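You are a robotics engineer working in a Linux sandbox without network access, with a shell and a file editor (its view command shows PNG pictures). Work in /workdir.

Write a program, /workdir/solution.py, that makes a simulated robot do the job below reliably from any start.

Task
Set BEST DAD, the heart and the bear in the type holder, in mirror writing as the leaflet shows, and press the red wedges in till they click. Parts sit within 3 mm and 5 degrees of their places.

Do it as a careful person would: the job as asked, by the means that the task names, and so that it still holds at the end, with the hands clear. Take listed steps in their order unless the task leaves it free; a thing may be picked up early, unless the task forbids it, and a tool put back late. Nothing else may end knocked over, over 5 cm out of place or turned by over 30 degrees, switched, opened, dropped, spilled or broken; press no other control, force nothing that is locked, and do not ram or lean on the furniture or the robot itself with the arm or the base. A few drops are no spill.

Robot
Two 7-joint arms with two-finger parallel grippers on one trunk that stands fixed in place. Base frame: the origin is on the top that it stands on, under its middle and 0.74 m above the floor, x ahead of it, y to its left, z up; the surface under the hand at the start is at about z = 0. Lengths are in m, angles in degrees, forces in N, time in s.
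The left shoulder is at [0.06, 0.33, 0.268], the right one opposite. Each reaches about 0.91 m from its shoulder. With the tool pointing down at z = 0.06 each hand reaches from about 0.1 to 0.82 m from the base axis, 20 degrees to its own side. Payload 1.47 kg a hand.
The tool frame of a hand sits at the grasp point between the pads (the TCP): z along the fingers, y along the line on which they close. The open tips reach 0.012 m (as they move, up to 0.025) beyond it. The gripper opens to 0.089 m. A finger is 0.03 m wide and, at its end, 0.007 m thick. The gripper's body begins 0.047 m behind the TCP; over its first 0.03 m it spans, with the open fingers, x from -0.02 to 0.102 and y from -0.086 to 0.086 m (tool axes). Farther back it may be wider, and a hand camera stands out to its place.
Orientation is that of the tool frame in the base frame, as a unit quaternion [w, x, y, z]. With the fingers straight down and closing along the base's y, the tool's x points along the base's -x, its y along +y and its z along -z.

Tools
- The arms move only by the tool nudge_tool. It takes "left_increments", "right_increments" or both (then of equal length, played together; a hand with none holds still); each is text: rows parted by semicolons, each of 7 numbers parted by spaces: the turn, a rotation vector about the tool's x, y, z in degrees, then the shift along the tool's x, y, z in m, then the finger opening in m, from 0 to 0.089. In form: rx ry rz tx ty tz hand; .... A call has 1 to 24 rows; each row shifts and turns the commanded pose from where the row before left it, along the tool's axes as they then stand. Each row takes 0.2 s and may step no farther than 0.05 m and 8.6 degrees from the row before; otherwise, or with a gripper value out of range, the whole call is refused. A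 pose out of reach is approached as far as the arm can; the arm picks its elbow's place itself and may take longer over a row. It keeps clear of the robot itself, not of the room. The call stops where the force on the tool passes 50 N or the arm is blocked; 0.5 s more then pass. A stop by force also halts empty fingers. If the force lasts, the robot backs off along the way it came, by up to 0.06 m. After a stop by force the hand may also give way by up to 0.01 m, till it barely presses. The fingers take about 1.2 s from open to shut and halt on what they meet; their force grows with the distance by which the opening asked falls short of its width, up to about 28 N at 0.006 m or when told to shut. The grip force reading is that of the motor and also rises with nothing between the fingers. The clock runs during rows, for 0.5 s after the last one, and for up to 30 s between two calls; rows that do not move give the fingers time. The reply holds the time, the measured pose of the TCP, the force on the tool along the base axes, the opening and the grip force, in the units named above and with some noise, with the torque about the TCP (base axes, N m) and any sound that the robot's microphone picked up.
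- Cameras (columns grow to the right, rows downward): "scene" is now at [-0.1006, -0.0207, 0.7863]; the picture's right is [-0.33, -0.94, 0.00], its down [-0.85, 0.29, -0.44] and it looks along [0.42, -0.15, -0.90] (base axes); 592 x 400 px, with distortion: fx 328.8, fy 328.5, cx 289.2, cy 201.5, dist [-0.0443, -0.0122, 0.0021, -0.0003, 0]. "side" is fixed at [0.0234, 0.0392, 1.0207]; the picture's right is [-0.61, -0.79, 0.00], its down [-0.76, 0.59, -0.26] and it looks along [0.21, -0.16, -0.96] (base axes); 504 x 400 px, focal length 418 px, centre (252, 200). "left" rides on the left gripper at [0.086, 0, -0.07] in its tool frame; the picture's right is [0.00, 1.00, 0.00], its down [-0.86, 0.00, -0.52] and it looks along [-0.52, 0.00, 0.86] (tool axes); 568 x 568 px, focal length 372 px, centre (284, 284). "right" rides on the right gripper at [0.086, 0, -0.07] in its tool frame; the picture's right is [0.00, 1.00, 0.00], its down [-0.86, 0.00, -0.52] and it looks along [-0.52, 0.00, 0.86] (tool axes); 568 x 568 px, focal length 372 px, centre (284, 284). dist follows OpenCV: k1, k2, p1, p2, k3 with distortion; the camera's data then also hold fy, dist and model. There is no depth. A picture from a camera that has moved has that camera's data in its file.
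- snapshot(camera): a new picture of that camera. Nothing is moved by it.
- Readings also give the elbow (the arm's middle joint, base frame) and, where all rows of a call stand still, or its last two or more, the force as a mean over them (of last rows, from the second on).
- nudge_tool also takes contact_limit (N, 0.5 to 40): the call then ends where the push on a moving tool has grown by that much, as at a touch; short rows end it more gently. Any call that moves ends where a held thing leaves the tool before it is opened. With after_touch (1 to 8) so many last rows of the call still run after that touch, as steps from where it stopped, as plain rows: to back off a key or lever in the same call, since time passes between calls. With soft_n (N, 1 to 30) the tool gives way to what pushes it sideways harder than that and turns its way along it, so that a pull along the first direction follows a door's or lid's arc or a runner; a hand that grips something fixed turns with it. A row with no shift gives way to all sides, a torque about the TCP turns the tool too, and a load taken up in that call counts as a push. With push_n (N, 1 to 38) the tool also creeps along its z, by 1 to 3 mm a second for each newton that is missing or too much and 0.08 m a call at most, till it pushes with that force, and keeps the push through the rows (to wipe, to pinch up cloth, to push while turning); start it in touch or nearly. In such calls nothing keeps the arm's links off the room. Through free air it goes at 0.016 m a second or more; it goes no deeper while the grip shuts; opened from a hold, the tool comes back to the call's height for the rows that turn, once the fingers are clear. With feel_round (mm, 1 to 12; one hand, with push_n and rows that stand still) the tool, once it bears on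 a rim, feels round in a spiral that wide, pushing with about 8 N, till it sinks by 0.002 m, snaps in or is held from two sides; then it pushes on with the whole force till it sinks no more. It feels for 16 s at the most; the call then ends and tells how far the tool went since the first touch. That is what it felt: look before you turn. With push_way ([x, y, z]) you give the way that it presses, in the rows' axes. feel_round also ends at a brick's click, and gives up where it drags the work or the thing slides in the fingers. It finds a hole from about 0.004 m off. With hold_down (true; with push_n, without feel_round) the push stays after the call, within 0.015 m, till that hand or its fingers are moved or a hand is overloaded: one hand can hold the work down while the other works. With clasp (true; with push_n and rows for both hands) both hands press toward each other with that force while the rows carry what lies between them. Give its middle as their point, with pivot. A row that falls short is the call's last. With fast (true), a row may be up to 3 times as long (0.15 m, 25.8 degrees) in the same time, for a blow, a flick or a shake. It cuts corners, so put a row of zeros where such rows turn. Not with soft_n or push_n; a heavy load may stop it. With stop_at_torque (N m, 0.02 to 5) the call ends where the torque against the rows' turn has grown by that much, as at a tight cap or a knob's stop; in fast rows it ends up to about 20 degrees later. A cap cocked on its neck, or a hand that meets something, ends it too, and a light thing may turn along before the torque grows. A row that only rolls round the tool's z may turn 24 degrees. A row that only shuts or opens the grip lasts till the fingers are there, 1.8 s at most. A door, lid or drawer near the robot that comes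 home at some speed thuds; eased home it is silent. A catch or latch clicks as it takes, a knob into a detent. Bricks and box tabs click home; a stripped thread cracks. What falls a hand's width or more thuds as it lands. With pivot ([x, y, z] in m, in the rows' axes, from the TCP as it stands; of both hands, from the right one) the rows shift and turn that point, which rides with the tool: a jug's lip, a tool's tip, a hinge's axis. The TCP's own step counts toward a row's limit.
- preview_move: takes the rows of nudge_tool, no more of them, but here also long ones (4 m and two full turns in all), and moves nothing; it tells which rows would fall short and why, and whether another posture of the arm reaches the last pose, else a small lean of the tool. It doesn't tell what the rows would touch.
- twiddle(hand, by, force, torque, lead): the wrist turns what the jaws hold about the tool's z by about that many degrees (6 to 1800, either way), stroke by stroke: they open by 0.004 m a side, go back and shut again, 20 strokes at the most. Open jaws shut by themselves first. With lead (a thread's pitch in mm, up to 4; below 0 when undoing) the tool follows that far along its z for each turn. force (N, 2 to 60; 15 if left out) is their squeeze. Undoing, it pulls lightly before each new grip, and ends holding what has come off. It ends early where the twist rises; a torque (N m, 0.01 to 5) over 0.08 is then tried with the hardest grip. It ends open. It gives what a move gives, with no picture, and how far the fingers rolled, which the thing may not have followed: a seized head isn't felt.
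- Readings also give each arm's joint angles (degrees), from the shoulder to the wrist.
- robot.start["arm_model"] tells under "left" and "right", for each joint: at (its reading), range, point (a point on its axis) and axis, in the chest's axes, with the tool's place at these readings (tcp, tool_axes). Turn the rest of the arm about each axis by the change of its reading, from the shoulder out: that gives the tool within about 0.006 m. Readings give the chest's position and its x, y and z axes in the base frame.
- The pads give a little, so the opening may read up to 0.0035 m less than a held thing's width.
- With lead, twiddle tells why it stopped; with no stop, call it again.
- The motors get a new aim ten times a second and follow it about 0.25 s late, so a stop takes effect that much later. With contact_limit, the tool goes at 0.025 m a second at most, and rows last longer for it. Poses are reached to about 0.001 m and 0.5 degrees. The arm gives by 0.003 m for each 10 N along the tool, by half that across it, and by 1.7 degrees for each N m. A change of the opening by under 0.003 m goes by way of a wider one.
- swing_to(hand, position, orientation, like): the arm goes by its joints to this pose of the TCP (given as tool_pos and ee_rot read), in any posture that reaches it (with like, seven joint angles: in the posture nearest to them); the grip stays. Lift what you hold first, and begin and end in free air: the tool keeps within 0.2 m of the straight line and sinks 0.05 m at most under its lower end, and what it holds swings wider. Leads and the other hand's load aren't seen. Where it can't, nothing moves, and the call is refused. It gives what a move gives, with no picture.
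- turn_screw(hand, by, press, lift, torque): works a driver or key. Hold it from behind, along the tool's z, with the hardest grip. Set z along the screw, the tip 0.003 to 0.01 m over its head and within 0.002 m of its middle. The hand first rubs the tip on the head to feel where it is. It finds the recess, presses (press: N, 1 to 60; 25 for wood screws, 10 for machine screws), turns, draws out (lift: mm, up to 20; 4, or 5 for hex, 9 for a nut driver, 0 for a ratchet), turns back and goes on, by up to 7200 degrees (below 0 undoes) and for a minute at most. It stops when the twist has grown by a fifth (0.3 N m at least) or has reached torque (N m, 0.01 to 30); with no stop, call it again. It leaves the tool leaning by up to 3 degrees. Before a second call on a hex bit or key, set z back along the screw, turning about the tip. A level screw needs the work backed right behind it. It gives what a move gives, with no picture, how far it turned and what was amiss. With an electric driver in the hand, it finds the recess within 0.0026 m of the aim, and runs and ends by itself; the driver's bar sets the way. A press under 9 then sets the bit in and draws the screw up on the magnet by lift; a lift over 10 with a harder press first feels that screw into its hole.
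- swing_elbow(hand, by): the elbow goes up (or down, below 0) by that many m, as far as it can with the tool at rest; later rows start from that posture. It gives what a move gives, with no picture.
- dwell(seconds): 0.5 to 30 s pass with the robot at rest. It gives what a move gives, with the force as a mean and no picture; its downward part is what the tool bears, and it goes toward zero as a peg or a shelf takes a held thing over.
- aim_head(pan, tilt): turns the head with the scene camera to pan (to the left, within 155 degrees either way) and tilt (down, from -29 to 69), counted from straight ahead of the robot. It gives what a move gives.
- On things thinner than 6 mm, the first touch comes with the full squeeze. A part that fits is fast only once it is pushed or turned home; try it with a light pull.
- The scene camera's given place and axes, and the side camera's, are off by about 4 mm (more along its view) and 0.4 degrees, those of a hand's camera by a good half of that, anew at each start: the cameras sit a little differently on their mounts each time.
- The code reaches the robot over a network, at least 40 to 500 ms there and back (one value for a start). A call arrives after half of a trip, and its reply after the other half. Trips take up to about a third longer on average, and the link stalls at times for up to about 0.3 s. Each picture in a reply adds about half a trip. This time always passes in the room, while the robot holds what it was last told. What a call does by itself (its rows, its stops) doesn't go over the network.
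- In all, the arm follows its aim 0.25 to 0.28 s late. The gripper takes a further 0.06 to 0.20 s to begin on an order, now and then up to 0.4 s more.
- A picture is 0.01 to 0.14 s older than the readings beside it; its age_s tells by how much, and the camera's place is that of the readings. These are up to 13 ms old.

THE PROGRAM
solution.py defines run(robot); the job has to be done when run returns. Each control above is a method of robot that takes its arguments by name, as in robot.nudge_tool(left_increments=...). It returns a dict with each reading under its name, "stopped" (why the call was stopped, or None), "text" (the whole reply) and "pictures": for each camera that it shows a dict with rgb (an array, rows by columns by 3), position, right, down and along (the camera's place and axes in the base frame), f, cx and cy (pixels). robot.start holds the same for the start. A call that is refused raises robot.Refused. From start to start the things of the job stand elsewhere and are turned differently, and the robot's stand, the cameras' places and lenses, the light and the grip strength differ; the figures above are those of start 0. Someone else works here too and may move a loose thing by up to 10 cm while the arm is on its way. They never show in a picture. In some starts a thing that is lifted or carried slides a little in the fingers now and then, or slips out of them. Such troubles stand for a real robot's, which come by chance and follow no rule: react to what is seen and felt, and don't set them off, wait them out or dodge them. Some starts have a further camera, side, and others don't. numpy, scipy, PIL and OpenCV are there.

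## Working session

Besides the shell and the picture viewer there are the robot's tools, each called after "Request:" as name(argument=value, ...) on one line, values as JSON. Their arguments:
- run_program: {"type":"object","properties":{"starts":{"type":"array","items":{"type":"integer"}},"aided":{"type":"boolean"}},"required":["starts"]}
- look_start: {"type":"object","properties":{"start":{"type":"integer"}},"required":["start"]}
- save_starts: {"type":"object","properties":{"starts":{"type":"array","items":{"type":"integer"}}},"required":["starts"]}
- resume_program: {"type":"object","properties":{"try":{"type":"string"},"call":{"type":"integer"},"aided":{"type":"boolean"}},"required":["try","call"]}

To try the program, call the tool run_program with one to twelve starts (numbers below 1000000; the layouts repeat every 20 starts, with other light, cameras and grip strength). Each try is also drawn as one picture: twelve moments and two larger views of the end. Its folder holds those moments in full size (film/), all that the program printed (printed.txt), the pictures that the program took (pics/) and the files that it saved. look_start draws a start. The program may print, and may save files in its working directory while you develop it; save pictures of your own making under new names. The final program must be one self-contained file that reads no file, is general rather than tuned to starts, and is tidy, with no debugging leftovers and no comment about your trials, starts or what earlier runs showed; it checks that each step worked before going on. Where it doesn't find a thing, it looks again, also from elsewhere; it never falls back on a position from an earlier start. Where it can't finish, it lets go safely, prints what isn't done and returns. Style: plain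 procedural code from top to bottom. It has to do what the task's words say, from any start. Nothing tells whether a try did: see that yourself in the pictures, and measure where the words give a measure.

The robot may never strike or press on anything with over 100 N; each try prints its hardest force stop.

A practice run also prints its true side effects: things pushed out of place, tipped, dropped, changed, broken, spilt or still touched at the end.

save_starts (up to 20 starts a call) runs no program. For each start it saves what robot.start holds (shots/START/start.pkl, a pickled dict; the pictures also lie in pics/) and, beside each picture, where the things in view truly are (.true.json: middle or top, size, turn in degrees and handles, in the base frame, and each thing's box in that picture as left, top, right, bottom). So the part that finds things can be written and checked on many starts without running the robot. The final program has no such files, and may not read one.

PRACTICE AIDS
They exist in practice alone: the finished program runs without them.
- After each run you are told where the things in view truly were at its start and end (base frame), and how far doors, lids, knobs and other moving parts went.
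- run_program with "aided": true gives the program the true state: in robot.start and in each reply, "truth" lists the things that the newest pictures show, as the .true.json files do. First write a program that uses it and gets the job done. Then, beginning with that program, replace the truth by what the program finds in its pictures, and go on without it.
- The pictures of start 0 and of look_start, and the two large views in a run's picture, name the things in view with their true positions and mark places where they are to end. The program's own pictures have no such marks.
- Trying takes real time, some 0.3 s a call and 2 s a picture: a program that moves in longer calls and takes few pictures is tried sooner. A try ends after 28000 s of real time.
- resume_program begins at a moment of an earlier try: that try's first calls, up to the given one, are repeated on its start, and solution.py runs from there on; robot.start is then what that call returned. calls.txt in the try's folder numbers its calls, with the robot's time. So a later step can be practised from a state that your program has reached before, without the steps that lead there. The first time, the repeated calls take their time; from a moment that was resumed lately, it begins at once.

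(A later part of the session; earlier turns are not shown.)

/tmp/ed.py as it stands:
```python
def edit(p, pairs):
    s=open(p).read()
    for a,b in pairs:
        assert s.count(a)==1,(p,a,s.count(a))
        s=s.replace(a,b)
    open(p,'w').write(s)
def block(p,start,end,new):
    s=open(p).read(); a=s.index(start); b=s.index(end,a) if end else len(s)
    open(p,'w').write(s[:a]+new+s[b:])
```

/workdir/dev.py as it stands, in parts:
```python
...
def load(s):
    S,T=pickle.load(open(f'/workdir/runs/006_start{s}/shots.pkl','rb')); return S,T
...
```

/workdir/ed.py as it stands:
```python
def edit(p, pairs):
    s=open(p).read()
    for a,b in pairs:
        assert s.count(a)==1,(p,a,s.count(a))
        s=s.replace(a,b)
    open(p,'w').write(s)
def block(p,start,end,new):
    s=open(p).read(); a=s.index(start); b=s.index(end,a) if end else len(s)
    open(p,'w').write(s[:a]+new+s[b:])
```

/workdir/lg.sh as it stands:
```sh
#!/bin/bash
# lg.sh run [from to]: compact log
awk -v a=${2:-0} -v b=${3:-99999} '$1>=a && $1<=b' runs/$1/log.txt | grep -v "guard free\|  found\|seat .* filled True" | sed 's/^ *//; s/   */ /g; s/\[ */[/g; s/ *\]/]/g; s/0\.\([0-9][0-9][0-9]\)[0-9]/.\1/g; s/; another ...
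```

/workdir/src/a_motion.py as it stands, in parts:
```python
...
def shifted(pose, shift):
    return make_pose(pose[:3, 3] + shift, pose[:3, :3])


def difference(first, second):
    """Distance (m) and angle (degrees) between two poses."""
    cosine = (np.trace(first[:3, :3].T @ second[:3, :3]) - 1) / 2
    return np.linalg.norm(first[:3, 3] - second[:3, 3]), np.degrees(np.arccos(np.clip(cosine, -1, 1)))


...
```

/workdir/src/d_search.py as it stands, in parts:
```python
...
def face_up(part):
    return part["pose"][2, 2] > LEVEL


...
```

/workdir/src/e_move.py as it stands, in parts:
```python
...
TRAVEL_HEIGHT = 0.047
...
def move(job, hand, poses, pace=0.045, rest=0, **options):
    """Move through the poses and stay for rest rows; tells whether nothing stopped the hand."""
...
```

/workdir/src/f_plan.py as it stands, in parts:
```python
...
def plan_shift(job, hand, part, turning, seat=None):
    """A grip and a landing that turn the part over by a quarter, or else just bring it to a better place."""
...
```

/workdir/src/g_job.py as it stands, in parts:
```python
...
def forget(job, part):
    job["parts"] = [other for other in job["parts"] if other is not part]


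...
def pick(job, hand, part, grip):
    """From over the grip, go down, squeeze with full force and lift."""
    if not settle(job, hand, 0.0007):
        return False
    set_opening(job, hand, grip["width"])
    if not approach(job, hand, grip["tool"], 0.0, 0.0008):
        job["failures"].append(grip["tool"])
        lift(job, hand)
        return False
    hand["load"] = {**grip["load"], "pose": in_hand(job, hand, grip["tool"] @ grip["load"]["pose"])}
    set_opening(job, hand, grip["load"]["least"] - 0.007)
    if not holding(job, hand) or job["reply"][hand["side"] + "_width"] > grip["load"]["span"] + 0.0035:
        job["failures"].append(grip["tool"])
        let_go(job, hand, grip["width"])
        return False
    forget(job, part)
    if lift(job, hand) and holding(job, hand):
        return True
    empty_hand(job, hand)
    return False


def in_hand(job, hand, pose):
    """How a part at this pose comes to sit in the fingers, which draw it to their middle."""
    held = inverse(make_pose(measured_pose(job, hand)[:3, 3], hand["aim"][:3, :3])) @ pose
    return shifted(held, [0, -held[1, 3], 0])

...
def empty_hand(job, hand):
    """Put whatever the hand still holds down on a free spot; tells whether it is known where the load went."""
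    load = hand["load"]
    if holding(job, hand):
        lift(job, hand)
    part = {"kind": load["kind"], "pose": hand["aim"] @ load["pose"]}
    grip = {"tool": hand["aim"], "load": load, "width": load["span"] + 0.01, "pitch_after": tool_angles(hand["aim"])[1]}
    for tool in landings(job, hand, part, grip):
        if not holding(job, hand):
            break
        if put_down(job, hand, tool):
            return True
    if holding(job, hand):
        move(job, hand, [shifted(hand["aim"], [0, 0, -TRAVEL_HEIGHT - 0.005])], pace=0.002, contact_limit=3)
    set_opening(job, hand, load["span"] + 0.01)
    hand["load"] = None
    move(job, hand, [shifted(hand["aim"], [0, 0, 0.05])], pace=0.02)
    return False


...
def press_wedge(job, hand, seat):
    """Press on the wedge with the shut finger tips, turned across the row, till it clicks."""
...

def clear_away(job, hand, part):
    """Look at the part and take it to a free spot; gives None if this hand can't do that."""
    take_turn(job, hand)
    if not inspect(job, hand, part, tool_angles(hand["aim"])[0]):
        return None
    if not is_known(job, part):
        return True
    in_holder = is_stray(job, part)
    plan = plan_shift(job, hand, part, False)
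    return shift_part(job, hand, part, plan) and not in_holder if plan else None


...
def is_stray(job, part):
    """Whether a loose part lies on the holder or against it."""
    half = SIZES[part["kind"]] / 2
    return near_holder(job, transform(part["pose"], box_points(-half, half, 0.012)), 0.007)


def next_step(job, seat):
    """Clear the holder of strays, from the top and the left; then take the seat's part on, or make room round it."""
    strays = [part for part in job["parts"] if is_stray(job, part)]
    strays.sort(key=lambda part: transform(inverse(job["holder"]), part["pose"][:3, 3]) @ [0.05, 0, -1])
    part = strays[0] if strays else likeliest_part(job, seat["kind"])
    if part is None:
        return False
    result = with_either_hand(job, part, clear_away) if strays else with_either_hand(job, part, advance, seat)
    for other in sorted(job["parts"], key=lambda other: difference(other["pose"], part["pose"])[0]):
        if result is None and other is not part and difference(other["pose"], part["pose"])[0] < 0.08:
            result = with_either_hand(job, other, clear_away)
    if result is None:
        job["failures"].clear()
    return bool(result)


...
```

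```bash
cd /workdir && for f in runs/0{23,24,28,31,32}_start*/log.txt; do grep -c "heard snap" $f; done | sort | uniq -c; cat runs/0{28,31,32}_start*/log.txt | grep -o "heard [a-zA-Z ]*" | sort | uniq -c
python - <<'E'
from ed import *
edit('src/g_job.py',[('''        move(job, hand, [shifted(hand["aim"], [0, 0, -TRAVEL_HEIGHT - 0.005])], pace=0.002, contact_limit=3)
''','''        move(job, hand, [shifted(hand["aim"], [0, 0, -TRAVEL_HEIGHT - 0.005])], pace=0.002, contact_limit=3)
    else:
        print(f"The {load['kind']} slipped out of the fingers.")
'''),('''def clear_away(job, hand, part):
    """Look at the part and take it to a free spot; gives None if this hand can't do that."""
''','''def fallen_into(job, part):
    """The last open seat of a row, if this part is a wedge that stands in it just as it should."""
    for seat in job["seats"]:
        distance, angle = difference(part["pose"], job["holder"] @ seat["pose"])
        still_open = [other for other in job["seats"] if other["row"] == seat["row"] and not other["filled"]]
        if (part["kind"] == seat["kind"] == "wedge" and len(still_open) == 1 and not seat["filled"]
                and face_up(part) and distance < 0.003 and min(angle, 180 - angle) < 8):
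            return seat
    return None


def clear_away(job, hand, part):
    """Look at the part and take it to a free spot; gives None if this hand can't do that.

    A wedge that has fallen into its seat may have locked there, so it is pressed home and not pulled.
    """
'''),('''        return True
    in_holder = is_stray(job, part)
    plan = plan_shift(job, hand, part, False)
''','''        return True
    if seat := fallen_into(job, part):
        forget(job, part)
        seat["used"] = seat["filled"] = True
        seat["clicked"] = press_wedge(job, hand, seat) or job["clicks"] > sum(s["clicked"] for s in job["seats"])
        return True
    in_holder = is_stray(job, part)
    plan = plan_shift(job, hand, part, False)
'''),('''    if part is None:
        return False
    result = with_either_hand''','''    if part is None:
        return False
    if strays:
        print("A part lies loose on or against the holder; it is seen to first.")
    result = with_either_hand''')])
E
./lg.sh 032_start110 700 790 | grep -v "  found" | cut -c1-140 | head -12; grep -n "snapshot" runs/032_start110/calls.txt | sed -n 40,58p | tr '\n' ';'
```

```text
      1 0
      1 2
     46 3
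     25 heard None 
     96 heard snap 
707.7 pick True (.290 -.092 .044 | -116 -0 -0) open 0.064 w .051 in hand [0. 0. 24.6]
710.7 hold True pic 42 [0.3 -0.4 0.1][-0. 0. 0.2] free [0.3 -0.4 0.1][-0.2 0.6 0.4] holder [0.3 -0.5] -89.63 sh [0.6 0.61 0.83]
723.3 settle True [1.4 0.1] -> 0.4 calls 3
726.5 guard STOP off [0.3 0.2 3.4] F [0.0, 1.0, 1.4] w .051 
726.5 lowered True height 0.4
760.2 sits D True pic 47 [1.1 0.4 0.2][-0. 0. 0.3] 0.67
760.2 review 4 BESTDADhb... [.270 .100]
760.2 advance wedge left wedge +z0 (.259 -.195 .009) yaw 65.9 sc 106 sh 0.51 lead 37
768.8 read pic 48 1 wedge +z0 (.258 -.195 .009) yaw 65.7 sc 62 sh 0.58 lead 20
780.3 pick True (.254 -.203 .038 | -114 -0 0) open 0.034 w .021 in hand [8.5 0. 28.3]
787.1 hold True pic 49 [-0.6 0.2 -0.][0. 0. 0.2] free [-1. 0.3 -0.6][0.5 0.6 0.] holder [-0.1 -0.3] -89.51 sh [0.74 0.74 0.84]
426:426 693.0 s snapshot;429:429 696.7 s snapshot;440:440 710.8 s snapshot;455:455 734.2 s snapshot;462:462 744.1 s snapshot;465:465 748.8 s snapshot;472:472 756.1 s snapshot;475:475 760.3 s snapshot;482:482 769.0 s snapshot;494:494 787.2 s snapshot;506:506 806.8 s snapshot;521:521 836.0 s snapshot;535:535 860.7 s snapshot;538:538 864.2 s snapshot;560:560 908.1 s snapshot;570:570 922.0 s snapshot;586:586 945.8 s snapshot;589:589 950.4 s snapshot;596:596 957.7 s snapshot;
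```

```bash
cd /workdir && ls && cat build.sh && cat probe.sh && cat resume_head.py && awk 'length>120{print FILENAME": "FNR}' src/*.py; wc -l src/*.py; diff -r bak/src_031 src
```

```text
__pycache__
an.sh
bak
build.sh
cal.pkl
dev.py
devlog.py
ed.py
glyphs.json
lg.sh
lib.py
montecarlo.py
pics
planlib.py
plantest.py
probe.sh
resume_head.py
runs
shots
solution.py
src
start0
v
vis.py
#!/bin/bash
# build.sh [final]: concatenates src/*.py into solution.py (with logging unless 'final')
cd /workdir; cat src/[a-g]_*.py > solution.py; [ "$1" = final ] || cat devlog.py >> solution.py; python -m py_compile solution.py && wc -l solution.py
#!/bin/bash
# probe.sh file: solution.py = src + devlog + file (which redefines run)
cd /workdir; cat src/[a-g]_*.py devlog.py $1 > solution.py; python -m py_compile solution.py

def resumed(robot, path, unfill=()):
    job = _pk.load(open(path, "rb"))[0]
    old = job["seats"]
    job.update(robot=robot, reply=robot.start, seats=list_seats(), reviewed=False, failures=[]); _J["job"] = job
    for seat, was in zip(job["seats"], old):
        seat.update(filled=was["filled"], used=was.get("used", was["filled"]), clicked=was["clicked"])
    for hand in job["hands"].values():
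        hand.update(aim=measured_pose(job, hand), load=None, width=WIDE_OPEN)
        hand["parked"] = abs(hand["aim"][1, 3]) > 0.55
    return job
def finish(job):
    try:
        fill_seats(job)
        for hand in job["hands"].values(): park(job, hand)
    except Exception: _log(_tb.format_exc()); print(_tb.format_exc()[-600:])
    print([(s["filled"], s["clicked"]) for s in job["seats"] if not s["filled"] or s["kind"] == "wedge"])
    _log("end calls", _J.get("n"), "cpu %.0f" % _tm.process_time(), {k[4:]: round(v) for k, v in _J.items() if k[:4] == "cpu_" and v > 3})
  147 src/a_motion.py
  122 src/b_models.py
  146 src/c_vision.py
  314 src/d_search.py
  254 src/e_move.py
  233 src/f_plan.py
  537 src/g_job.py
 1753 total
diff -r bak/src_031/g_job.py src/g_job.py
245a246,247
>     else:
>         print(f"The {load['kind']} slipped out of the fingers.")
401a404,414
> def fallen_into(job, part):
>     """The last open seat of a row, if this part is a wedge that stands in it just as it should."""
>     for seat in job["seats"]:
>         distance, angle = difference(part["pose"], job["holder"] @ seat["pose"])
>         still_open = [other for other in job["seats"] if other["row"] == seat["row"] and not other["filled"]]
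>         if (part["kind"] == seat["kind"] == "wedge" and len(still_open) == 1 and not seat["filled"]
>                 and face_up(part) and distance < 0.003 and min(angle, 180 - angle) < 8):
>             return seat
>     return None
> 
> 
403c416,419
<     """Look at the part and take it to a free spot; gives None if this hand can't do that."""
---
>     """Look at the part and take it to a free spot; gives None if this hand can't do that.
> 
>     A wedge that has fallen into its seat may have locked there, so it is pressed home and not pulled.
>     """
408a425,429
>     if seat := fallen_into(job, part):
>         forget(job, part)
>         seat["used"] = seat["filled"] = True
>         seat["clicked"] = press_wedge(job, hand, seat) or job["clicks"] > sum(s["clicked"] for s in job["seats"])
>         return True
455a477,478
>     if strays:
>         print("A part lies loose on or against the holder; it is seen to first.")
```

```bash
cd /workdir && cat src/g_job.py
```

```text
# ---------------------------------------------------------------- looking round

def working_hand_first(job):
    return sorted(job["hands"].values(), key=lambda hand: hand["parked"])


def survey_views(job, ahead):
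    """Pictures of the whole table from both hands, high above it."""
    views = []
    for hand in working_hand_first(job):
        take_turn(job, hand)
        sign = SIDES[hand["side"]]
        for aside in sorted((0.4, 0.22, 0.04), reverse=hand["parked"]):
            if fly(job, hand, tool_pose([ahead, aside * sign, CEILING], 90 * sign, 14)):
                views.append(look(job, hand))
    return views


def viewpoint(place, yaw, pitch, distance):
    return nudged(tool_pose(place, yaw, pitch), [0, 0, -distance, 0, 0, 0])


def can_look_from(job, hand, pose):
    return posture_fits(hand, pose) and clearance(job, pose, WIDE_OPEN, None) > 0.006


def holder_views(job, hand):
    take_turn(job, hand)
    views = []
    for yaw, pitch, distance in ((80, 0, 0.1), (160, 20, 0.13), (180, -10, 0.07), (255, 0, 0.1)):
        pose = viewpoint(job["holder"][:3, 3], yaw * SIDES[hand["side"]], pitch, distance)
        if can_look_from(job, hand, pose) and fly(job, hand, pose):
            views.append(look(job, hand))
    return views


def calibrate(job, hand):
    """Work out how the hand's camera sits on its mount from pictures of the holder taken from several sides."""
    for _ in range(3):
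        views = holder_views(job, hand)
        mount = find_holder(job, views, job["holder"], HOLDER_SLACK, MOUNT_SLACK) if len(views) >= 3 else None
        if mount is not None:
            hand["mount"] = mount
            return views
        park(job, hand)
    raise RuntimeError(f"the {hand['side']} camera doesn't show the holder clearly")


def first_survey(job):
    """Find the holder on its board, each camera by itself as they don't agree yet; else look from farther out."""
    for ahead in (0.29, 0.36, 0.43):
        views = survey_views(job, ahead)
        if views:
            find_furnishings(job, views)
        for side in SIDES:
            own = [view for view in views if view["side"] == side]
            if own and find_holder(job, own, job["board"], SURVEY_SLACK) is not None:
                return views
        job["leaflet"] = None
    raise RuntimeError("the type holder can't be found")


def get_bearings(job):
    views = first_survey(job)
    close_views = [view for hand in working_hand_first(job) for view in calibrate(job, hand)]
    for view in views + close_views:
        view["camera"] = nudged(view["told"], job["hands"][view["side"]]["mount"])
    find_furnishings(job, views)
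    find_parts(job, views + close_views)


def sits_in_seat(job, views, seat):
    """Whether the views show the right part, the right way round, down in its seat."""
    kind, model = seat["kind"], face_only(FINE_MODELS[seat["kind"]])
    goal = nudged(job["holder"] @ seat["pose"], [-0.0005, 0, 0, 0, 0, 0])
    pose, _ = fit_pose(views, model, goal, [0.001, 0.001, 0.00005, 0.002, 0.002, 0.02], reaches=LONG_REACHES[4:])
    distance, angle = difference(pose, goal)
    return distance < 0.0016 and angle < 4 and match_score(views, model, pose)[1] > (0.35 if kind == "wedge" else 0.45)


def look_over_holder(job):
    """Views of the holder from all round, each corrected by the little that makes them agree on where it stands."""
    views = holder_views(job, working_hand_first(job)[0])
    if len(views) < 2:
        raise RuntimeError("the holder can't be looked over")
    refit_holder(job, views, [], LONG_REACHES)
    for view in views:
        seen, _ = fit_pose([without(view, seated_parts(job))], HOLDER_MODEL, job["holder"],
                           [0.001, 0.001, 0.001, 0.002, 0.002, 0.004], reaches=LONG_REACHES[4:])
        view["camera"] = job["holder"] @ inverse(seen) @ view["camera"]
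    return views


def review_seats(job):
    """Check the seats anew. A row that isn't locked counts up to its first part that is out of place."""
    views = look_over_holder(job)
    locked, broken = {seat["row"] for seat in job["seats"] if seat["clicked"]}, set()
    for seat in job["seats"]:
        if seat["row"] not in locked:
            seat["filled"] = seat["used"] and seat["row"] not in broken and sits_in_seat(job, views, seat)
        if not seat["filled"]:
            broken.add(seat["row"])
    job["reviewed"] = True
    return views


def look_again(job):
    job["surveys"] += 1
    close_views = review_seats(job)
    find_parts(job, survey_views(job, 0.29 + 0.04 * (job["surveys"] % 3)) + close_views)


def forget(job, part):
    job["parts"] = [other for other in job["parts"] if other is not part]


def is_known(job, part):
    return any(other is part for other in job["parts"])


def read_closely(job, views, part, others):
    place = part["pose"][:3, 3]
    reading = read_part(job, views, place, 0.009, 0.001, 24)
    if askew(part):
        reading = better(reading, best_reading(views, [(0.0, part["kind"], True, part["pose"])], 1))
    if not clear(reading):
        reading = better(reading, read_part(job, views, place, 0.024, 0.002, 24))
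    if not clear(reading) and len(views) > 1:
        reading = better(reading, read_askew(job, views, place, others))
    return reading


def inspect(job, hand, part, yaw):
    """Read the part from close by, from more sides till the reading is clear; tells whether the hand got there."""
    views, yaws, reading = [], [], None
    while len(views) < 4:
        face = part["pose"][:3, 2]

        def awkward(option):
            towards = -np.array([np.cos(np.radians(option[0])), np.sin(np.radians(option[0])), 0])
            novelty = min([90] + [abs(wrapped(option[0] - seen)) for seen in yaws])
            return 0.2 * abs(wrapped(option[0] - yaw)) - novelty - 60 * towards @ face + option[3]

        styles = [(0 if face_up(part) else -15, 0.065, 0), (15, 0.08, 50), (-25, 0.08, 60), (35, 0.08, 100),
                  (15, 0.14, 120)]
        for option in sorted([(yaw + step, *style) for step in range(0, 360, 30) for style in styles], key=awkward):
            pose = viewpoint(part["pose"][:3, 3], *option[:3])
            if can_look_from(job, hand, pose) and fly(job, hand, pose):
                break
        else:
            break
        yaw = option[0]
        yaws.append(yaw)
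        others = [other for other in job["parts"] if other is not part and clear(other)] + seated_parts(job)
        views.append(without(look(job, hand), others))
        reading = read_closely(job, views, part, others)
        if clear(reading):
            confirmed = face_up(reading) and difference(reading["pose"], part["pose"])[0] < 0.004
            part.update(reading)
            if reading["lead"] > 12 and (confirmed or len(views) > 1):
                break
        elif len(views) > 2 and (reading is None or reading["share"] < 0.4):
            break
    if views and (reading is None or reading["share"] < 0.4):
        forget(job, part)
    elif views:
        part.update(reading, inspected=True)
    return bool(views)


# ---------------------------------------------------------------- handling a part

def holding(job, hand):
    return job["reply"][hand["side"] + "_width"] > hand["width"] + 0.003


def let_go(job, hand, width):
    set_opening(job, hand, width)
    hand["load"] = None
    lift(job, hand)


def approach(job, hand, pose, gap, tolerance):
    """From above the pose, come down to that far over it and line up there."""
    return (move(job, hand, [shifted(pose, [0, 0, gap])], pace=0.005, rest=2, contact_limit=5)
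            and settle(job, hand, tolerance))


def pick(job, hand, part, grip):
    """From over the grip, go down, squeeze with full force and lift."""
    if not settle(job, hand, 0.0007):
        return False
    set_opening(job, hand, grip["width"])
    if not approach(job, hand, grip["tool"], 0.0, 0.0008):
        job["failures"].append(grip["tool"])
        lift(job, hand)
        return False
    hand["load"] = {**grip["load"], "pose": in_hand(job, hand, grip["tool"] @ grip["load"]["pose"])}
    set_opening(job, hand, grip["load"]["least"] - 0.007)
    if not holding(job, hand) or job["reply"][hand["side"] + "_width"] > grip["load"]["span"] + 0.0035:
        job["failures"].append(grip["tool"])
        let_go(job, hand, grip["width"])
        return False
    forget(job, part)
    if lift(job, hand) and holding(job, hand):
        return True
    empty_hand(job, hand)
    return False


def in_hand(job, hand, pose):
    """How a part at this pose comes to sit in the fingers, which draw it to their middle."""
    held = inverse(make_pose(measured_pose(job, hand)[:3, 3], hand["aim"][:3, :3])) @ pose
    return shifted(held, [0, -held[1, 3], 0])


def put_down(job, hand, tool):
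    """Carry the load to above the tool pose, lower it till it touches and let go; gives the part as it then lies."""
    load = hand["load"]
    if not (travel(job, hand, tool, hand["width"]) and settle(job, hand, 0.001) and holding(job, hand)):
        return None
    if approach(job, hand, tool, 0.005, 0.002):
        move(job, hand, [shifted(tool, [0, 0, -0.006])], pace=0.0015, contact_limit=4)
    part = {"kind": load["kind"], "pose": hand["aim"] @ load["pose"], "share": 0.0, "lead": 0.0, "inspected": False}
    let_go(job, hand, load["span"] + 0.01)
    job["parts"].append(part)
    return part


def empty_hand(job, hand):
    """Put whatever the hand still holds down on a free spot; tells whether it is known where the load went."""
    load = hand["load"]
    if holding(job, hand):
        lift(job, hand)
    part = {"kind": load["kind"], "pose": hand["aim"] @ load["pose"]}
    grip = {"tool": hand["aim"], "load": load, "width": load["span"] + 0.01, "pitch_after": tool_angles(hand["aim"])[1]}
    for tool in landings(job, hand, part, grip):
        if not holding(job, hand):
            break
        if put_down(job, hand, tool):
            return True
    if holding(job, hand):
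        move(job, hand, [shifted(hand["aim"], [0, 0, -TRAVEL_HEIGHT - 0.005])], pace=0.002, contact_limit=3)
    else:
        print(f"The {load['kind']} slipped out of the fingers.")
    set_opening(job, hand, load["span"] + 0.01)
    hand["load"] = None
    move(job, hand, [shifted(hand["aim"], [0, 0, 0.05])], pace=0.02)
    return False


def refit_holder(job, views, parts, reaches=LONG_REACHES[3:]):
    """The holder has a little play on the board: find it anew in close views, round the given parts."""
    views = [without(view, seated_parts(job) + parts) for view in views]
    slack = [0.002, 0.002, 0.0001, 0.0005, 0.0005, 0.015]
    holder, _ = fit_pose(views, HOLDER_MODEL, job["holder"], slack, reaches=reaches)
    found = match_score(views, HOLDER_MODEL, holder)[1] > 0.5
    if found:
        job["holder"] = levelled(holder, HOLDER_TOP)
    return found


def slid_pose(view, kind, expected):
    """Where the view shows a held part, supposing that it may have slid and swung between the fingers."""
    axes = view["tool"][:3, :3]
    guesses = np.array([make_pose(expected[:3, 3] + [0, 0, drop], axes @ turn("y", swing) @ axes.T @ expected[:3, :3])
                        for drop in np.arange(-0.008, 0.0041, 0.002) for swing in range(-30, 31, 5)])
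    (scores, poses), = slide_models([view], [(COARSE_MODELS[kind], guesses)], expected[:3, 3], 0.008, 0.001)
    fits = [fit_pose([view], FINE_MODELS[kind], pose, [0.002, 0.001, 0.002, 0.01, 0.06, 0.01], axes)[0]
            for pose in [expected, *poses[np.argsort(-scores)[:5]]]]
    return max(fits, key=lambda pose: match_score([view], FINE_MODELS[kind], pose)[0])


def measure_hold(job, hand):
    """Find from one picture how the part sits in the fingers and where the holder is; False if the part has slid."""
    view, load = look(job, hand), hand["load"]
    model, expected = FINE_MODELS[load["kind"]], view["tool"] @ load["pose"]
    firm, _ = fit_pose([view], model, expected, [0.001, 0.0005, 0.00003, 0.001, 0.001, 0.005], expected[:3, :3])
    slid = slid_pose(view, load["kind"], expected)
    distance, angle = difference(firm, slid)
    if angle < 1.5 and difference(slid, expected)[0] < difference(firm, expected)[0]:
        firm = make_pose(slid[:3, 3], firm[:3, :3])
    (firm_score, firm_share), (slid_score, slid_share) = (match_score([view], model, pose) for pose in (firm, slid))
    unmoved = (firm_share > 0.38 and difference(firm, expected)[0] < 0.0018
               and (distance < 0.006 and angle < 4 or firm_score > 0.85 * slid_score))
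    if unmoved or slid_share > 0.42:
        hand["load"] = {**load, "pose": inverse(view["tool"]) @ (firm if unmoved else slid)}
    return unmoved and refit_holder(job, [view], [{"kind": load["kind"], "pose": firm}])


def height_in_seat(job, hand, seat):
    return (measured_pose(job, hand) @ hand["load"]["pose"])[2, 3] - (job["holder"] @ seat["pose"])[2, 3]


def lower_into_seat(job, hand, seat):
    """Bring the load down well clear of its neighbour, then over its slot and down to the floor.

    Where it meets the rim, measure again, and at last feel for the slot.
    """
    clicks = job["clicks"]
    for attempt in range(4):
        if not (travel(job, hand, entry_pose(job, seat, hand["load"]), hand["width"]) and holding(job, hand)):
            return False
        if not measure_hold(job, hand) or seat_clearance(job, seat, hand["load"], None) < -0.0005:
            return False
        entry = entry_pose(job, seat, hand["load"])
        beside = shifted(entry, job["holder"][:3, 0] * (seat["gap"] - WIDEST_GAP))
        move(job, hand, [raised(job, beside, outer_points(hand["width"], hand["load"]))], rest=2)
        if (settle(job, hand, 0.001) and approach(job, hand, beside, SLOT_DEPTH + 0.002, 0.001)
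                and approach(job, hand, entry, SLOT_DEPTH + 0.002, 0.0004)):
            move(job, hand, [shifted(entry, [0, 0, -0.003])], pace=0.0015, contact_limit=5)
        if attempt >= 2 and 0.005 < height_in_seat(job, hand, seat) < SLOT_DEPTH + 0.003 and holding(job, hand):
            move(job, hand, [], rest=3, push_n=8, feel_round=2)
        if not holding(job, hand):
            return False
        if height_in_seat(job, hand, seat) < 0.005 or job["clicks"] > clicks:
            return True
        if height_in_seat(job, hand, seat) > SLOT_DEPTH + 0.005:
            break
        lift(job, hand)
    job["failures"].append(entry_pose(job, seat, hand["load"]))
    return False


def press_wedge(job, hand, seat):
    """Press on the wedge with the shut finger tips, turned across the row, till it clicks."""
    clicks = job["clicks"]
    top = transform(job["holder"] @ seat["pose"], [-0.002, 0, SIZES["wedge"][2] / 2])
    for yaw in (90, -90):
        tool = viewpoint(top, heading(job["holder"]) + yaw, 0, tip_reach(0.0))
        if job["clicks"] == clicks and posture_fits(hand, tool) and fly(job, hand, tool, 0.0):
            set_opening(job, hand, 0.0)
            move(job, hand, [shifted(tool, [0, 0, -0.003])], pace=0.002, contact_limit=4)
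            if job["clicks"] == clicks:
                move(job, hand, [], rest=10, push_n=25)
            lift(job, hand)
    return job["clicks"] > clicks


def check_seat(job, hand, seat):
    """Whether a look from above, or else from the other side, shows the part in its seat."""
    yaw = tool_angles(hand["aim"])[0]
    for side in (yaw, 180, yaw + 180):
        pose = viewpoint((job["holder"] @ seat["pose"])[:3, 3], side, 15, 0.08)
        if can_look_from(job, hand, pose) and fly(job, hand, pose):
            view = look(job, hand)
            refit_holder(job, [view], [])
            if sits_in_seat(job, [view], seat):
                return True
    return False


def set_in(job, hand, seat):
    """Set the held part into its seat and push it up against its neighbour; tells whether all went as foreseen."""
    clicks = job["clicks"]
    if not lower_into_seat(job, hand, seat):
        empty_hand(job, hand)
        return False
    if seat["kind"] != "wedge":
        move(job, hand, [shifted(hand["aim"], [0, 0, 0.001])], pace=0.002)
        push = job["holder"][:3, 0] * (seat["gap"] + 0.0012)
        move(job, hand, [shifted(hand["aim"], push)], pace=0.001, contact_limit=8)
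        job["reviewed"] = False
    let_go(job, hand, hand["load"]["span"] + 0.007)
    seat["used"] = seat["filled"] = True
    if seat["kind"] == "wedge":
        seat["clicked"] = job["clicks"] > clicks or press_wedge(job, hand, seat)
    return seat["clicked"] or check_seat(job, hand, seat)


# ---------------------------------------------------------------- the job

MOST_EFFORT = 90  # steps without a further seat filled; a look round counts as two


def likeliest_part(job, kind):
    """The loose part most likely to be of this kind: one that is read as such, else one that can't be read yet."""
    def doubt(part):
        if face_up(part):
            return (0 if part["kind"] == kind else 4 + part["lead"] / 100) - part["share"]
        return (1 if part["kind"] == kind else 4) - part["share"]

    options = [part for part in job["parts"] if (part["kind"] == "wedge") == (kind == "wedge")
               and (part["kind"] == kind or not face_up(part) or not part["inspected"] and part["lead"] < 25)]
    return min(options, key=doubt, default=None)


def hands_for(job, part, seat=None):
    """The hands in the order of how well the part lies for them; the one at work is kept if it will do."""
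    def cost(hand):
        ready = seat is not None and would_serve(job, hand, part, part["pose"], seat)
        return abs(np.linalg.norm(part["pose"][:2, 3] - hand["shoulder"]) - 0.42) + 0.06 * hand["parked"] - ready

    return sorted(job["hands"].values(), key=cost)


def shift_part(job, hand, part, plan):
    grip, tool = plan
    return pick(job, hand, part, grip) and (put_down(job, hand, tool) is not None or empty_hand(job, hand))


def fallen_into(job, part):
    """The last open seat of a row, if this part is a wedge that stands in it just as it should."""
    for seat in job["seats"]:
        distance, angle = difference(part["pose"], job["holder"] @ seat["pose"])
        still_open = [other for other in job["seats"] if other["row"] == seat["row"] and not other["filled"]]
        if (part["kind"] == seat["kind"] == "wedge" and len(still_open) == 1 and not seat["filled"]
                and face_up(part) and distance < 0.003 and min(angle, 180 - angle) < 8):
            return seat
    return None


def clear_away(job, hand, part):
    """Look at the part and take it to a free spot; gives None if this hand can't do that.

    A wedge that has fallen into its seat may have locked there, so it is pressed home and not pulled.
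    """
    take_turn(job, hand)
    if not inspect(job, hand, part, tool_angles(hand["aim"])[0]):
        return None
    if not is_known(job, part):
        return True
    if seat := fallen_into(job, part):
        forget(job, part)
        seat["used"] = seat["filled"] = True
        seat["clicked"] = press_wedge(job, hand, seat) or job["clicks"] > sum(s["clicked"] for s in job["seats"])
        return True
    in_holder = is_stray(job, part)
    plan = plan_shift(job, hand, part, False)
    return shift_part(job, hand, part, plan) and not in_holder if plan else None


def advance(job, hand, part, seat):
    """Take the part one step on: into its seat, onto its foot or to a better place.

    Gives True if that went as foreseen, False if things have to be looked over, and None if this hand can't do it.
    """
    take_turn(job, hand)
    guess = next(setting_grips(job, hand, part, seat), None) if face_up(part) and part["kind"] == seat["kind"] else None
    if not inspect(job, hand, part, tool_angles(guess["tool"] if guess else hand["aim"])[0]):
        return None
    if not is_known(job, part):
        return False
    if face_up(part) and part["kind"] != seat["kind"] or (part["kind"] == "wedge") != (seat["kind"] == "wedge"):
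        return True
    if face_up(part):
        for grip in islice(setting_grips(job, hand, part, seat), 8):
            if line_up(job, hand, grip, [entry_pose(job, seat, grip["load"])]) is not None:
                return pick(job, hand, part, grip) and set_in(job, hand, seat)
    plan = not face_up(part) and room_to_turn(job, part) and plan_shift(job, hand, part, True)
    if not plan:
        job["failures"].append(part["pose"])
        plan = plan_shift(job, hand, part, False, seat)
    return shift_part(job, hand, part, plan) if plan else None


def with_either_hand(job, part, action, *seat):
    results = (action(job, hand, part, *seat) for hand in hands_for(job, part, *seat) if is_known(job, part))
    return next((result for result in results if result is not None), None)


def is_stray(job, part):
    """Whether a loose part lies on the holder or against it."""
    half = SIZES[part["kind"]] / 2
    return near_holder(job, transform(part["pose"], box_points(-half, half, 0.012)), 0.007)


def next_step(job, seat):
    """Clear the holder of strays, from the top and the left; then take the seat's part on, or make room round it."""
    strays = [part for part in job["parts"] if is_stray(job, part)]
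    strays.sort(key=lambda part: transform(inverse(job["holder"]), part["pose"][:3, 3]) @ [0.05, 0, -1])
    part = strays[0] if strays else likeliest_part(job, seat["kind"])
    if part is None:
        return False
    if strays:
        print("A part lies loose on or against the holder; it is seen to first.")
    result = with_either_hand(job, part, clear_away) if strays else with_either_hand(job, part, advance, seat)
    for other in sorted(job["parts"], key=lambda other: difference(other["pose"], part["pose"])[0]):
        if result is None and other is not part and difference(other["pose"], part["pose"])[0] < 0.08:
            result = with_either_hand(job, other, clear_away)
    if result is None:
        job["failures"].clear()
    return bool(result)


def fill_seats(job):
    """Fill seat after seat; look everything over after each mishap, and the rows once more before they are locked."""
    most_filled = effort = 0
    while seat := next((seat for seat in job["seats"] if not seat["filled"]), None):
        filled = len(seated_parts(job))
        effort = 0 if filled > most_filled else effort + 1
        most_filled = max(filled, most_filled)
        if effort > MOST_EFFORT:
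            raise RuntimeError(f"the {seat['kind']} couldn't be set")
        if seat["kind"] == "wedge" and not job["reviewed"]:
            review_seats(job)
            went_well = len(seated_parts(job)) == filled
        else:
            went_well = next_step(job, seat)
        if not went_well:
            effort += 2
            look_again(job)


def check_result(job):
    views = look_over_holder(job)
    for seat in job["seats"]:
        seat["filled"] = sits_in_seat(job, views, seat)


def run(robot):
    job = {"robot": robot, "reply": robot.start, "clicks": 0, "surveys": 0, "reviewed": False, "leaflet": None,
           "parts": [], "failures": [], "seats": list_seats(), "hands": {}}
    for side, sign in SIDES.items():
        hand = {"side": side, "shoulder": SHOULDER * [1, sign], "mount": np.zeros(6), "width": WIDE_OPEN,
                "load": None, "parked": False}
        job["hands"][side] = {**hand, "aim": measured_pose(job, hand)}
    try:
        for hand in job["hands"].values():
            unwind(job, hand, 90 * SIDES[hand["side"]])
        get_bearings(job)
        fill_seats(job)
        check_result(job)
    except Exception as trouble:
        print("Stopped:", trouble)
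    try:
        for hand in job["hands"].values():
            if hand["load"]:
                empty_hand(job, hand)
            park(job, hand)
    except Exception as trouble:
        print("The hands aren't parked:", trouble)
    undone = [seat["kind"] + (" not clicked" if seat["filled"] else " not set") for seat in job["seats"]
              if not seat["filled"] or seat["kind"] == "wedge" and not seat["clicked"]]
    print("Not done: " + ", ".join(undone) if undone else "All parts are set and the three wedges have clicked.")
```

```bash
cd /workdir && cat devlog.py && ./lg.sh 032_start110 | tail -60 && tail -5 runs/032_start110/calls.txt && sed -n 470,480p runs/032_start110/calls.txt | cut -c1-200
```

```text
# ================= development logging (not part of the final program)
import pickle as _pk, time as _tm, traceback as _tb
_J = {}
_LOG = open("log.txt", "w")
def _log(*a):
    j = _J.get("job")
    print("%6.1f" % (j["reply"]["time"] if j else 0), *a, file=_LOG, flush=True)
def _rest(p):
    z = p[2, :3]; k = np.abs(z).argmax()
    return ("+" if z[k] > 0 else "-") + "xyz"[k] + "%d" % np.degrees(np.arccos(min(1, abs(z[k]))))
def _part(p):
    if not isinstance(p, dict): return str(p)
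    return "%s %s (%.4f %.4f %.4f) yaw %.1f sc %.0f sh %.2f lead %.0f" % (p["kind"], _rest(p["pose"]), *p["pose"][:3, 3], heading(p["pose"]), p.get("score", 0), p.get("share", 0), p.get("lead", 0))
def _tool(p):
    return "(%.4f %.4f %.4f | %.0f %.0f %.0f)" % (*p[:3, 3], *tool_angles(p))
def _wrap(name, after=None, before=None):
    f = globals()[name]
    def g(*a, **k):
        if before: before(*a, **k)
        t = _tm.process_time(); r = f(*a, **k); _J["cpu_" + name] = _J.get("cpu_" + name, 0) + _tm.process_time() - t
        if after: after(r, *a, **k)
        return r
    globals()[name] = g
def _cmd(r, job, name, **k):
    _J["job"] = job; _J["n"] = _J.get("n", 0) + 1
    side = k.get("hand") or k.get("camera") or ("left" if "left_increments" in k else "right")
    for line in r["text"].split("\n"):
        if "leant" in line or "slid" in line or "left the" in line: _log("   !!", line)
    if r.get("heard") or r["stopped"] and "contact_limit" not in k or "out of reach" in r["text"] or "push_n" in k:
        _log("   !", name, side, "heard", r.get("heard"), "| stopped", (r["stopped"] or "")[:150], "| w", r[side + "_width"], "F", r[side + "_force"], r["text"][:260].replace("\n", " / ") if "out of reach" in r["text"] or "push_n" in k else "")
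    _J["side"] = side
def _mv(r, job, hand, poses, **k):
    if "contact_limit" in k and not (r and k.get("rest")):
        s = hand["side"]; e = (measured_pose(job, hand)[:3, 3] - poses[-1][:3, 3]) * 1000
        _log("     guard", "free" if r else "STOP", "off", np.round(e, 1), "F", job["reply"][s + "_force"], "w", job["reply"][s + "_width"], "" if r or "as much as was asked" in (job["reply"]["stopped"] or "") else (job["reply"]["stopped"] or "reach")[:90])
def _d(a, b):
    d = inverse(a) @ b
    return "%s%s" % (np.round(d[:3, 3] * 1000, 1), np.round(Rotation.from_matrix(d[:3, :3]).as_rotvec(degrees=True), 1))
def _hold(r, job, hand):
    _log("   hold", r, "pic", _J["pic"], _d(_J["load0"], hand["load"]["pose"]), "free", _J["slid"], "holder", np.round((job["holder"] - _J["h0"])[:2, 3] * 1000, 1), "%.2f" % heading(job["holder"]), "sh", np.round(_J["ms"][-3:], 2))
_wrap("slid_pose", lambda r, view, kind, expected: _J.update(slid=_d(expected, r)))
_wrap("settle", lambda r, job, hand, tol: _log("     settle", r, _J["s0"], "->", "%.1f" % (1000 * difference(measured_pose(job, hand), hand["aim"])[0]), "calls", _J["n"] - _J["n0"]) if _J["n"] - _J["n0"] > 2 or _J["s0"][0] > 3.5 or _J["s0"][1] > 0.7 else None,
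      lambda job, hand, tol: _J.update(n0=_J["n"], s0=np.round(np.array(difference(measured_pose(job, hand), hand["aim"])) * [1000, 1], 1)))
_wrap("fit_pose", lambda r, v, m, p, *a, **k: _J.update(fit=(p, r[0])))
def _reach(r, job, hand, poses):
    _J["prev"] = _J.get("prev", 0) + 1
    if not r: _log("     unreachable", hand["side"], _tool(poses[-1]), job["robot"].preview_move(**increments(hand, [hand["aim"]] + poses))["text"][:170].split("(", 1)[-1], "of", len(poses))
def _view(r, picture, mount, width):
    job = _J["job"]; _J["pic"] = _J.get("pic", 0) + 1
    side = min(SIDES, key=lambda s: np.linalg.norm(np.array(job["reply"][s + "_tool_pos"]) - r["tool"][:3, 3]))
    _pk.dump(({x: y for x, y in job.items() if x not in ("robot", "reply")}, side, picture, {x: y for x, y in job["reply"].items() if x != "pictures"}), open("s%03d.pkl" % _J["pic"], "wb"))
_wrap("make_view", _view)
def _sw(r, job, hand, place, yaw):
    q = np.array(job["reply"][hand["side"] + "_joint angles"]); e = np.abs(q - plain_posture(hand, hand["aim"])).max()
    if e > 12 or np.abs(q - _J["q0"])[:6].max() > 70: _log("     swing", hand["side"], _tool(hand["aim"]), np.round(_J["q0"]).astype(int), np.round(q).astype(int), "off plain %.0f" % e)
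_wrap("swing", _sw, lambda job, hand, place, yaw: _J.update(q0=np.array(job["reply"][hand["side"] + "_joint angles"])))
_J["ms"] = []
_wrap("command", _cmd); _wrap("move", _mv); _wrap("reachable", _reach)
_wrap("match_score", lambda r, *a: _J.update(ms=_J["ms"][-20:] + [r[1]]))
_wrap("measure_hold", _hold, lambda job, hand: _J.update(load0=hand["load"]["pose"], h0=job["holder"]))
_wrap("read_part", lambda r, job, views, place, reach, *a: _log("   read pic", _J["pic"], len(views), _part(r)) if a[1] > 12 else None)
_wrap("find_parts", lambda r, job, v: [_log("  found", _part(p)) for p in job["parts"]])
_wrap("find_furnishings", lambda r, job, v: _log("furnishings", len(v), *["%s %s %.1f" % (k, np.round(job[k][:2, 3], 4), heading(job[k])) for k in ("board", "leaflet")]))
_wrap("find_holder", lambda r, job, v, *a: _log("furnishings holder", r is not None, len(v), np.round(_J["ms"][-9:], 2)), lambda *a: _J.update(ms=[]))
_wrap("calibrate", lambda r, job, hand: _log("calibrated", hand["side"], len(r), np.round(hand["mount"] * 1000, 1), "share %.2f" % _J["ms"][-1], np.round(job["holder"][:2, 3], 4)))
_wrap("set_in", lambda r, job, hand, seat: _log("seat", seat["kind"], "filled", r and seat["filled"], "clicked", seat["clicked"]))
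_wrap("review_seats", lambda r, job: _log("review", len(r), "".join(s["kind"][0] if s["filled"] else "." for s in job["seats"]), np.round(job["holder"][:2, 3], 4)))
_wrap("clear_away", lambda r, *a: _log(" clear ->", r), lambda job, hand, part: _log(" clear_away", hand["side"], _part(part)))
_wrap("read_askew", lambda r, job, views, place, o: _log("   askew pic", _J["pic"], len(views), np.round(place, 3), _part(r)))
_wrap("advance", lambda r, *a: _log(" advance ->", r) if r is not True else None, lambda job, hand, part, seat: _log(" advance", seat["kind"], hand["side"], _part(part)))
_wrap("pick", lambda r, job, hand, part, grip: _log("  pick", r, _tool(grip["tool"]), "open %.3f" % grip["width"], "LOOSE" * bool(grip["load"]["least"] == 0.014 and grip["pitch_after"] == 0), "w", job["reply"][hand["side"] + "_width"], "in hand", np.round(grip["load"]["pose"][:3, 3] * 1000, 1)))
_wrap("put_down", lambda r, job, hand, tool: _log("  put_down", _tool(tool), _part(r)))
_wrap("lower_into_seat", lambda r, job, hand, seat: _log("  lowered", r, "height %.1f" % (1000 * height_in_seat(job, hand, seat))))
_wrap("sits_in_seat", lambda r, job, v, seat: _log("     sits", seat["kind"], r, "pic", _J["pic"], _d(*_J["fit"]), "%.2f" % _J["ms"][-1]) if not r or _J["ms"][-1] < 0.52 or difference(*_J["fit"])[0] > 0.0012 else None)
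_wrap("travel", lambda r, job, hand, end, w: None if r else _log("     no travel", hand["side"], _tool(hand["aim"]), _tool(end)))
for _n in ("look_again", "empty_hand", "press_wedge", "unwind"):
    _wrap(_n, None, lambda *a, _n=_n: _log("#", _n))
for _n in ("plan_shift", "grips", "find_route"): _wrap(_n)
def _traced(name):
    f = globals()[name]
    def g(*a):
        try: return f(*a)
        except Exception:
            _log(_tb.format_exc()); raise
    globals()[name] = g
for _n in ("get_bearings", "fill_seats"): _traced(_n)
_run = run
def run(robot):
    try: _run(robot)
    except Exception: _log(_tb.format_exc()); print(_tb.format_exc()[-600:])
    _log("end calls", _J.get("n"), "previews", _J.get("prev"), "pics", _J.get("pic"), "cpu %.0f" % _tm.process_time(), {k[4:]: round(v) for k, v in _J.items() if k[:4] == "cpu_" and v > 3})
513.5 advance A left A +z0 (.195 .422 .011) yaw 34.3 sc 162 sh 0.62 lead 73
525.3 read pic 32 1 A +z0 (.197 .422 .010) yaw 33.8 sc 78 sh 0.68 lead 18
533.3 settle True [1.3 0.3] -> 0.6 calls 3
540.3 pick True (.196 .421 .042 | -146 -28 0) open 0.034 w .022 in hand [16.1 0. 27.3]
545.7 hold True pic 33 [0.3 0.6 0.][-0. 0. -0.] free [1.4 0.5 0.9][0.2 3.1 0.] holder [0.7 -0.5] -89.69 sh [0.69 0.7 0.72]
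561.1 settle True [0.7 0.4] -> 0.7 calls 3
564.2 guard STOP off [0.3 1.2 3.6] F [-0.1, 0.8, 1.0] w .022 
564.2 lowered True height 0.6
577.6 advance D left D +z0 (.240 .395 .011) yaw 65.8 sc 193 sh 0.69 lead 47
588.7 read pic 35 1 D +z0 (.241 .395 .010) yaw 65.2 sc 100 sh 0.76 lead 34
604.0 pick True (.241 .394 .042 | 65 28 -0) open 0.034 w .021 in hand [-16.1 0. 27.3]
617.2 hold True pic 36 [0.3 -0.3 0.][0. 0. -0.] free [0.1 -0.3 0.4][-0.1 0.5 -0.1] holder [-0.2 0.2] -89.67 sh [0.71 0.72 0.85]
627.7 settle True [0.5 0.2] -> 0.5 calls 3
630.9 guard STOP off [0.1 0. 3.5] F [0.0, -0.6, 0.7] w .021 
630.9 lowered True height 0.5
645.3 advance heart left heart +z0 (.173 .156 .019) yaw -163.7 sc 149 sh 0.74 lead 48
649.0 read pic 38 1 heart +z0 (.175 .156 .019) yaw -163.9 sc 81 sh 0.77 lead 31
662.1 pick True (.183 .158 .051 | -164 -36 0) open 0.034 w .021 in hand [11.5 0. 30.7]
665.9 hold True pic 39 [-0.1 -0.5 -0.4][-0. -0. 0.] free [-0.1 -0.5 -0.4][-0.1 0.2 -0.] holder [-0.2 -0.2] -89.62 sh [0.72 0.73 0.83]
676.4 settle True [0.6 0.1] -> 1.1 calls 3
679.5 guard STOP off [-0.3 0.5 3.1] F [-0.6, -0.6, 0.6] w .021 
679.5 lowered True height 0.1
692.9 advance bear left bear +z0 (.291 -.093 .019) yaw -115.6 sc 234 sh 0.65 lead 72
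696.6 read pic 41 1 bear +z0 (.290 -.092 .019) yaw -115.6 sc 117 sh 0.70 lead 37
707.7 pick True (.290 -.092 .044 | -116 -0 -0) open 0.064 w .051 in hand [0. 0. 24.6]
710.7 hold True pic 42 [0.3 -0.4 0.1][-0. 0. 0.2] free [0.3 -0.4 0.1][-0.2 0.6 0.4] holder [0.3 -0.5] -89.63 sh [0.6 0.61 0.83]
723.3 settle True [1.4 0.1] -> 0.4 calls 3
726.5 guard STOP off [0.3 0.2 3.4] F [0.0, 1.0, 1.4] w .051 
726.5 lowered True height 0.4
760.2 sits D True pic 47 [1.1 0.4 0.2][-0. 0. 0.3] 0.67
760.2 review 4 BESTDADhb... [.270 .100]
760.2 advance wedge left wedge +z0 (.259 -.195 .009) yaw 65.9 sc 106 sh 0.51 lead 37
768.8 read pic 48 1 wedge +z0 (.258 -.195 .009) yaw 65.7 sc 62 sh 0.58 lead 20
780.3 pick True (.254 -.203 .038 | -114 -0 0) open 0.034 w .021 in hand [8.5 0. 28.3]
787.1 hold True pic 49 [-0.6 0.2 -0.][0. 0. 0.2] free [-1. 0.3 -0.6][0.5 0.6 0.] holder [-0.1 -0.3] -89.51 sh [0.74 0.74 0.84]
801.1 ! nudge_tool left heard snap | guard w .021 F [2.8, -1.5, -0.6] 
801.1 guard STOP off [-0.1 0.3 3.3] F [2.8, -1.5, -0.6] w .021 
801.1 lowered True height 0.3
803.8 advance wedge left wedge -z0 (.363 .063 .018) yaw 62.3 sc 112 sh 0.70 lead 17
806.6 read pic 50 1 wedge +z0 (.363 .063 .018) yaw 63.5 sc 89 sh 0.70 lead 34
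823.6 pick True (.362 .062 .050 | 63 28 0) open 0.034 w .021 in hand [-16.4 0. 27.9]
835.9 hold True pic 51 [-0. -0.2 0.][0. -0. -0.1] free [-0.3 -0.1 1.][-0.1 -0.7 -0.4] holder [-0.5 0.3] -89.70 sh [0.58 0.59 0.86]
846.6 ! nudge_tool left heard snap | guard w .021 F [1.4, 0.1, -1.5] 
846.6 guard STOP off [-0.1 0.4 2.9] F [1.4, 0.1, -1.5] w .021 
846.6 lowered True height -0.1
849.7 advance wedge left wedge -x0 (.216 .362 .009) yaw 73.1 sc 68 sh 0.58 lead 20
860.5 read pic 52 1 wedge -x0 (.217 .362 .008) yaw -45.0 sc 68 sh 0.60 lead 9
863.9 read pic 53 2 wedge -x0 (.217 .363 .008) yaw -9.9 sc 148 sh 0.63 lead 37
878.3 pick True (.222 .381 .032 | -105 -30 -0) open 0.034 w .021 in hand [-4.4 -0. 29.6]
895.6 guard STOP off [0.1 -0.5 6.4] F [-0.4, -0.5, 0.1] w .021 
898.7 put_down (.370 .409 .028 | 105 60 -0) wedge +z0 (.376 .385 .010) yaw -75.0 sc 0 sh 0.00 lead 0
898.7 advance wedge left wedge +z0 (.376 .385 .010) yaw -75.0 sc 0 sh 0.00 lead 0
908.0 read pic 54 1 wedge +z0 (.376 .386 .009) yaw 105.3 sc 78 sh 0.67 lead 25
918.9 pick True (.374 .394 .038 | 105 -0 -0) open 0.034 w 0.022 in hand [8.5 0. 28.3]
921.9 hold True pic 55 [0.2 0.2 -0.][0. 0. 0.3] free [-0.7 0.5 -1.][-0.5 -1.7 -0.2] holder [0.5 -0.1] -89.67 sh [0.72 0.74 0.85]
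932.8 settle True [1.3 0.1] -> 0.8 calls 3
935.9 ! nudge_tool left heard snap | guard w 0.022 F [-1.1, 1.0, -1.0] 
935.9 guard STOP off [0.3 -0.2 3.1] F [-1.1, 1.0, -1.0] w 0.022 
935.9 lowered True height 0.1
975.1 end calls 416 previews 130 pics 59 cpu 60 {'fit_pose': 9, 'calibrate': 3, 'read_part': 35, 'find_parts': 29, 'grips': 5, 'set_in': 4, 'advance': 19}
601 966.5 s nudge_tool
602 972.0 s swing_to
603 973.2 s dwell
604 973.3 s preview_move
605 975.1 s nudge_tool
470 754.0 s preview_move
471 756.0 s nudge_tool
472 756.1 s snapshot
473 756.4 s preview_move
474 760.2 s nudge_tool
475 760.3 s snapshot
476 761.3 s preview_move
477 764.1 s nudge_tool
478 765.4 s swing_to
479 766.5 s dwell
480 766.6 s preview_move
```

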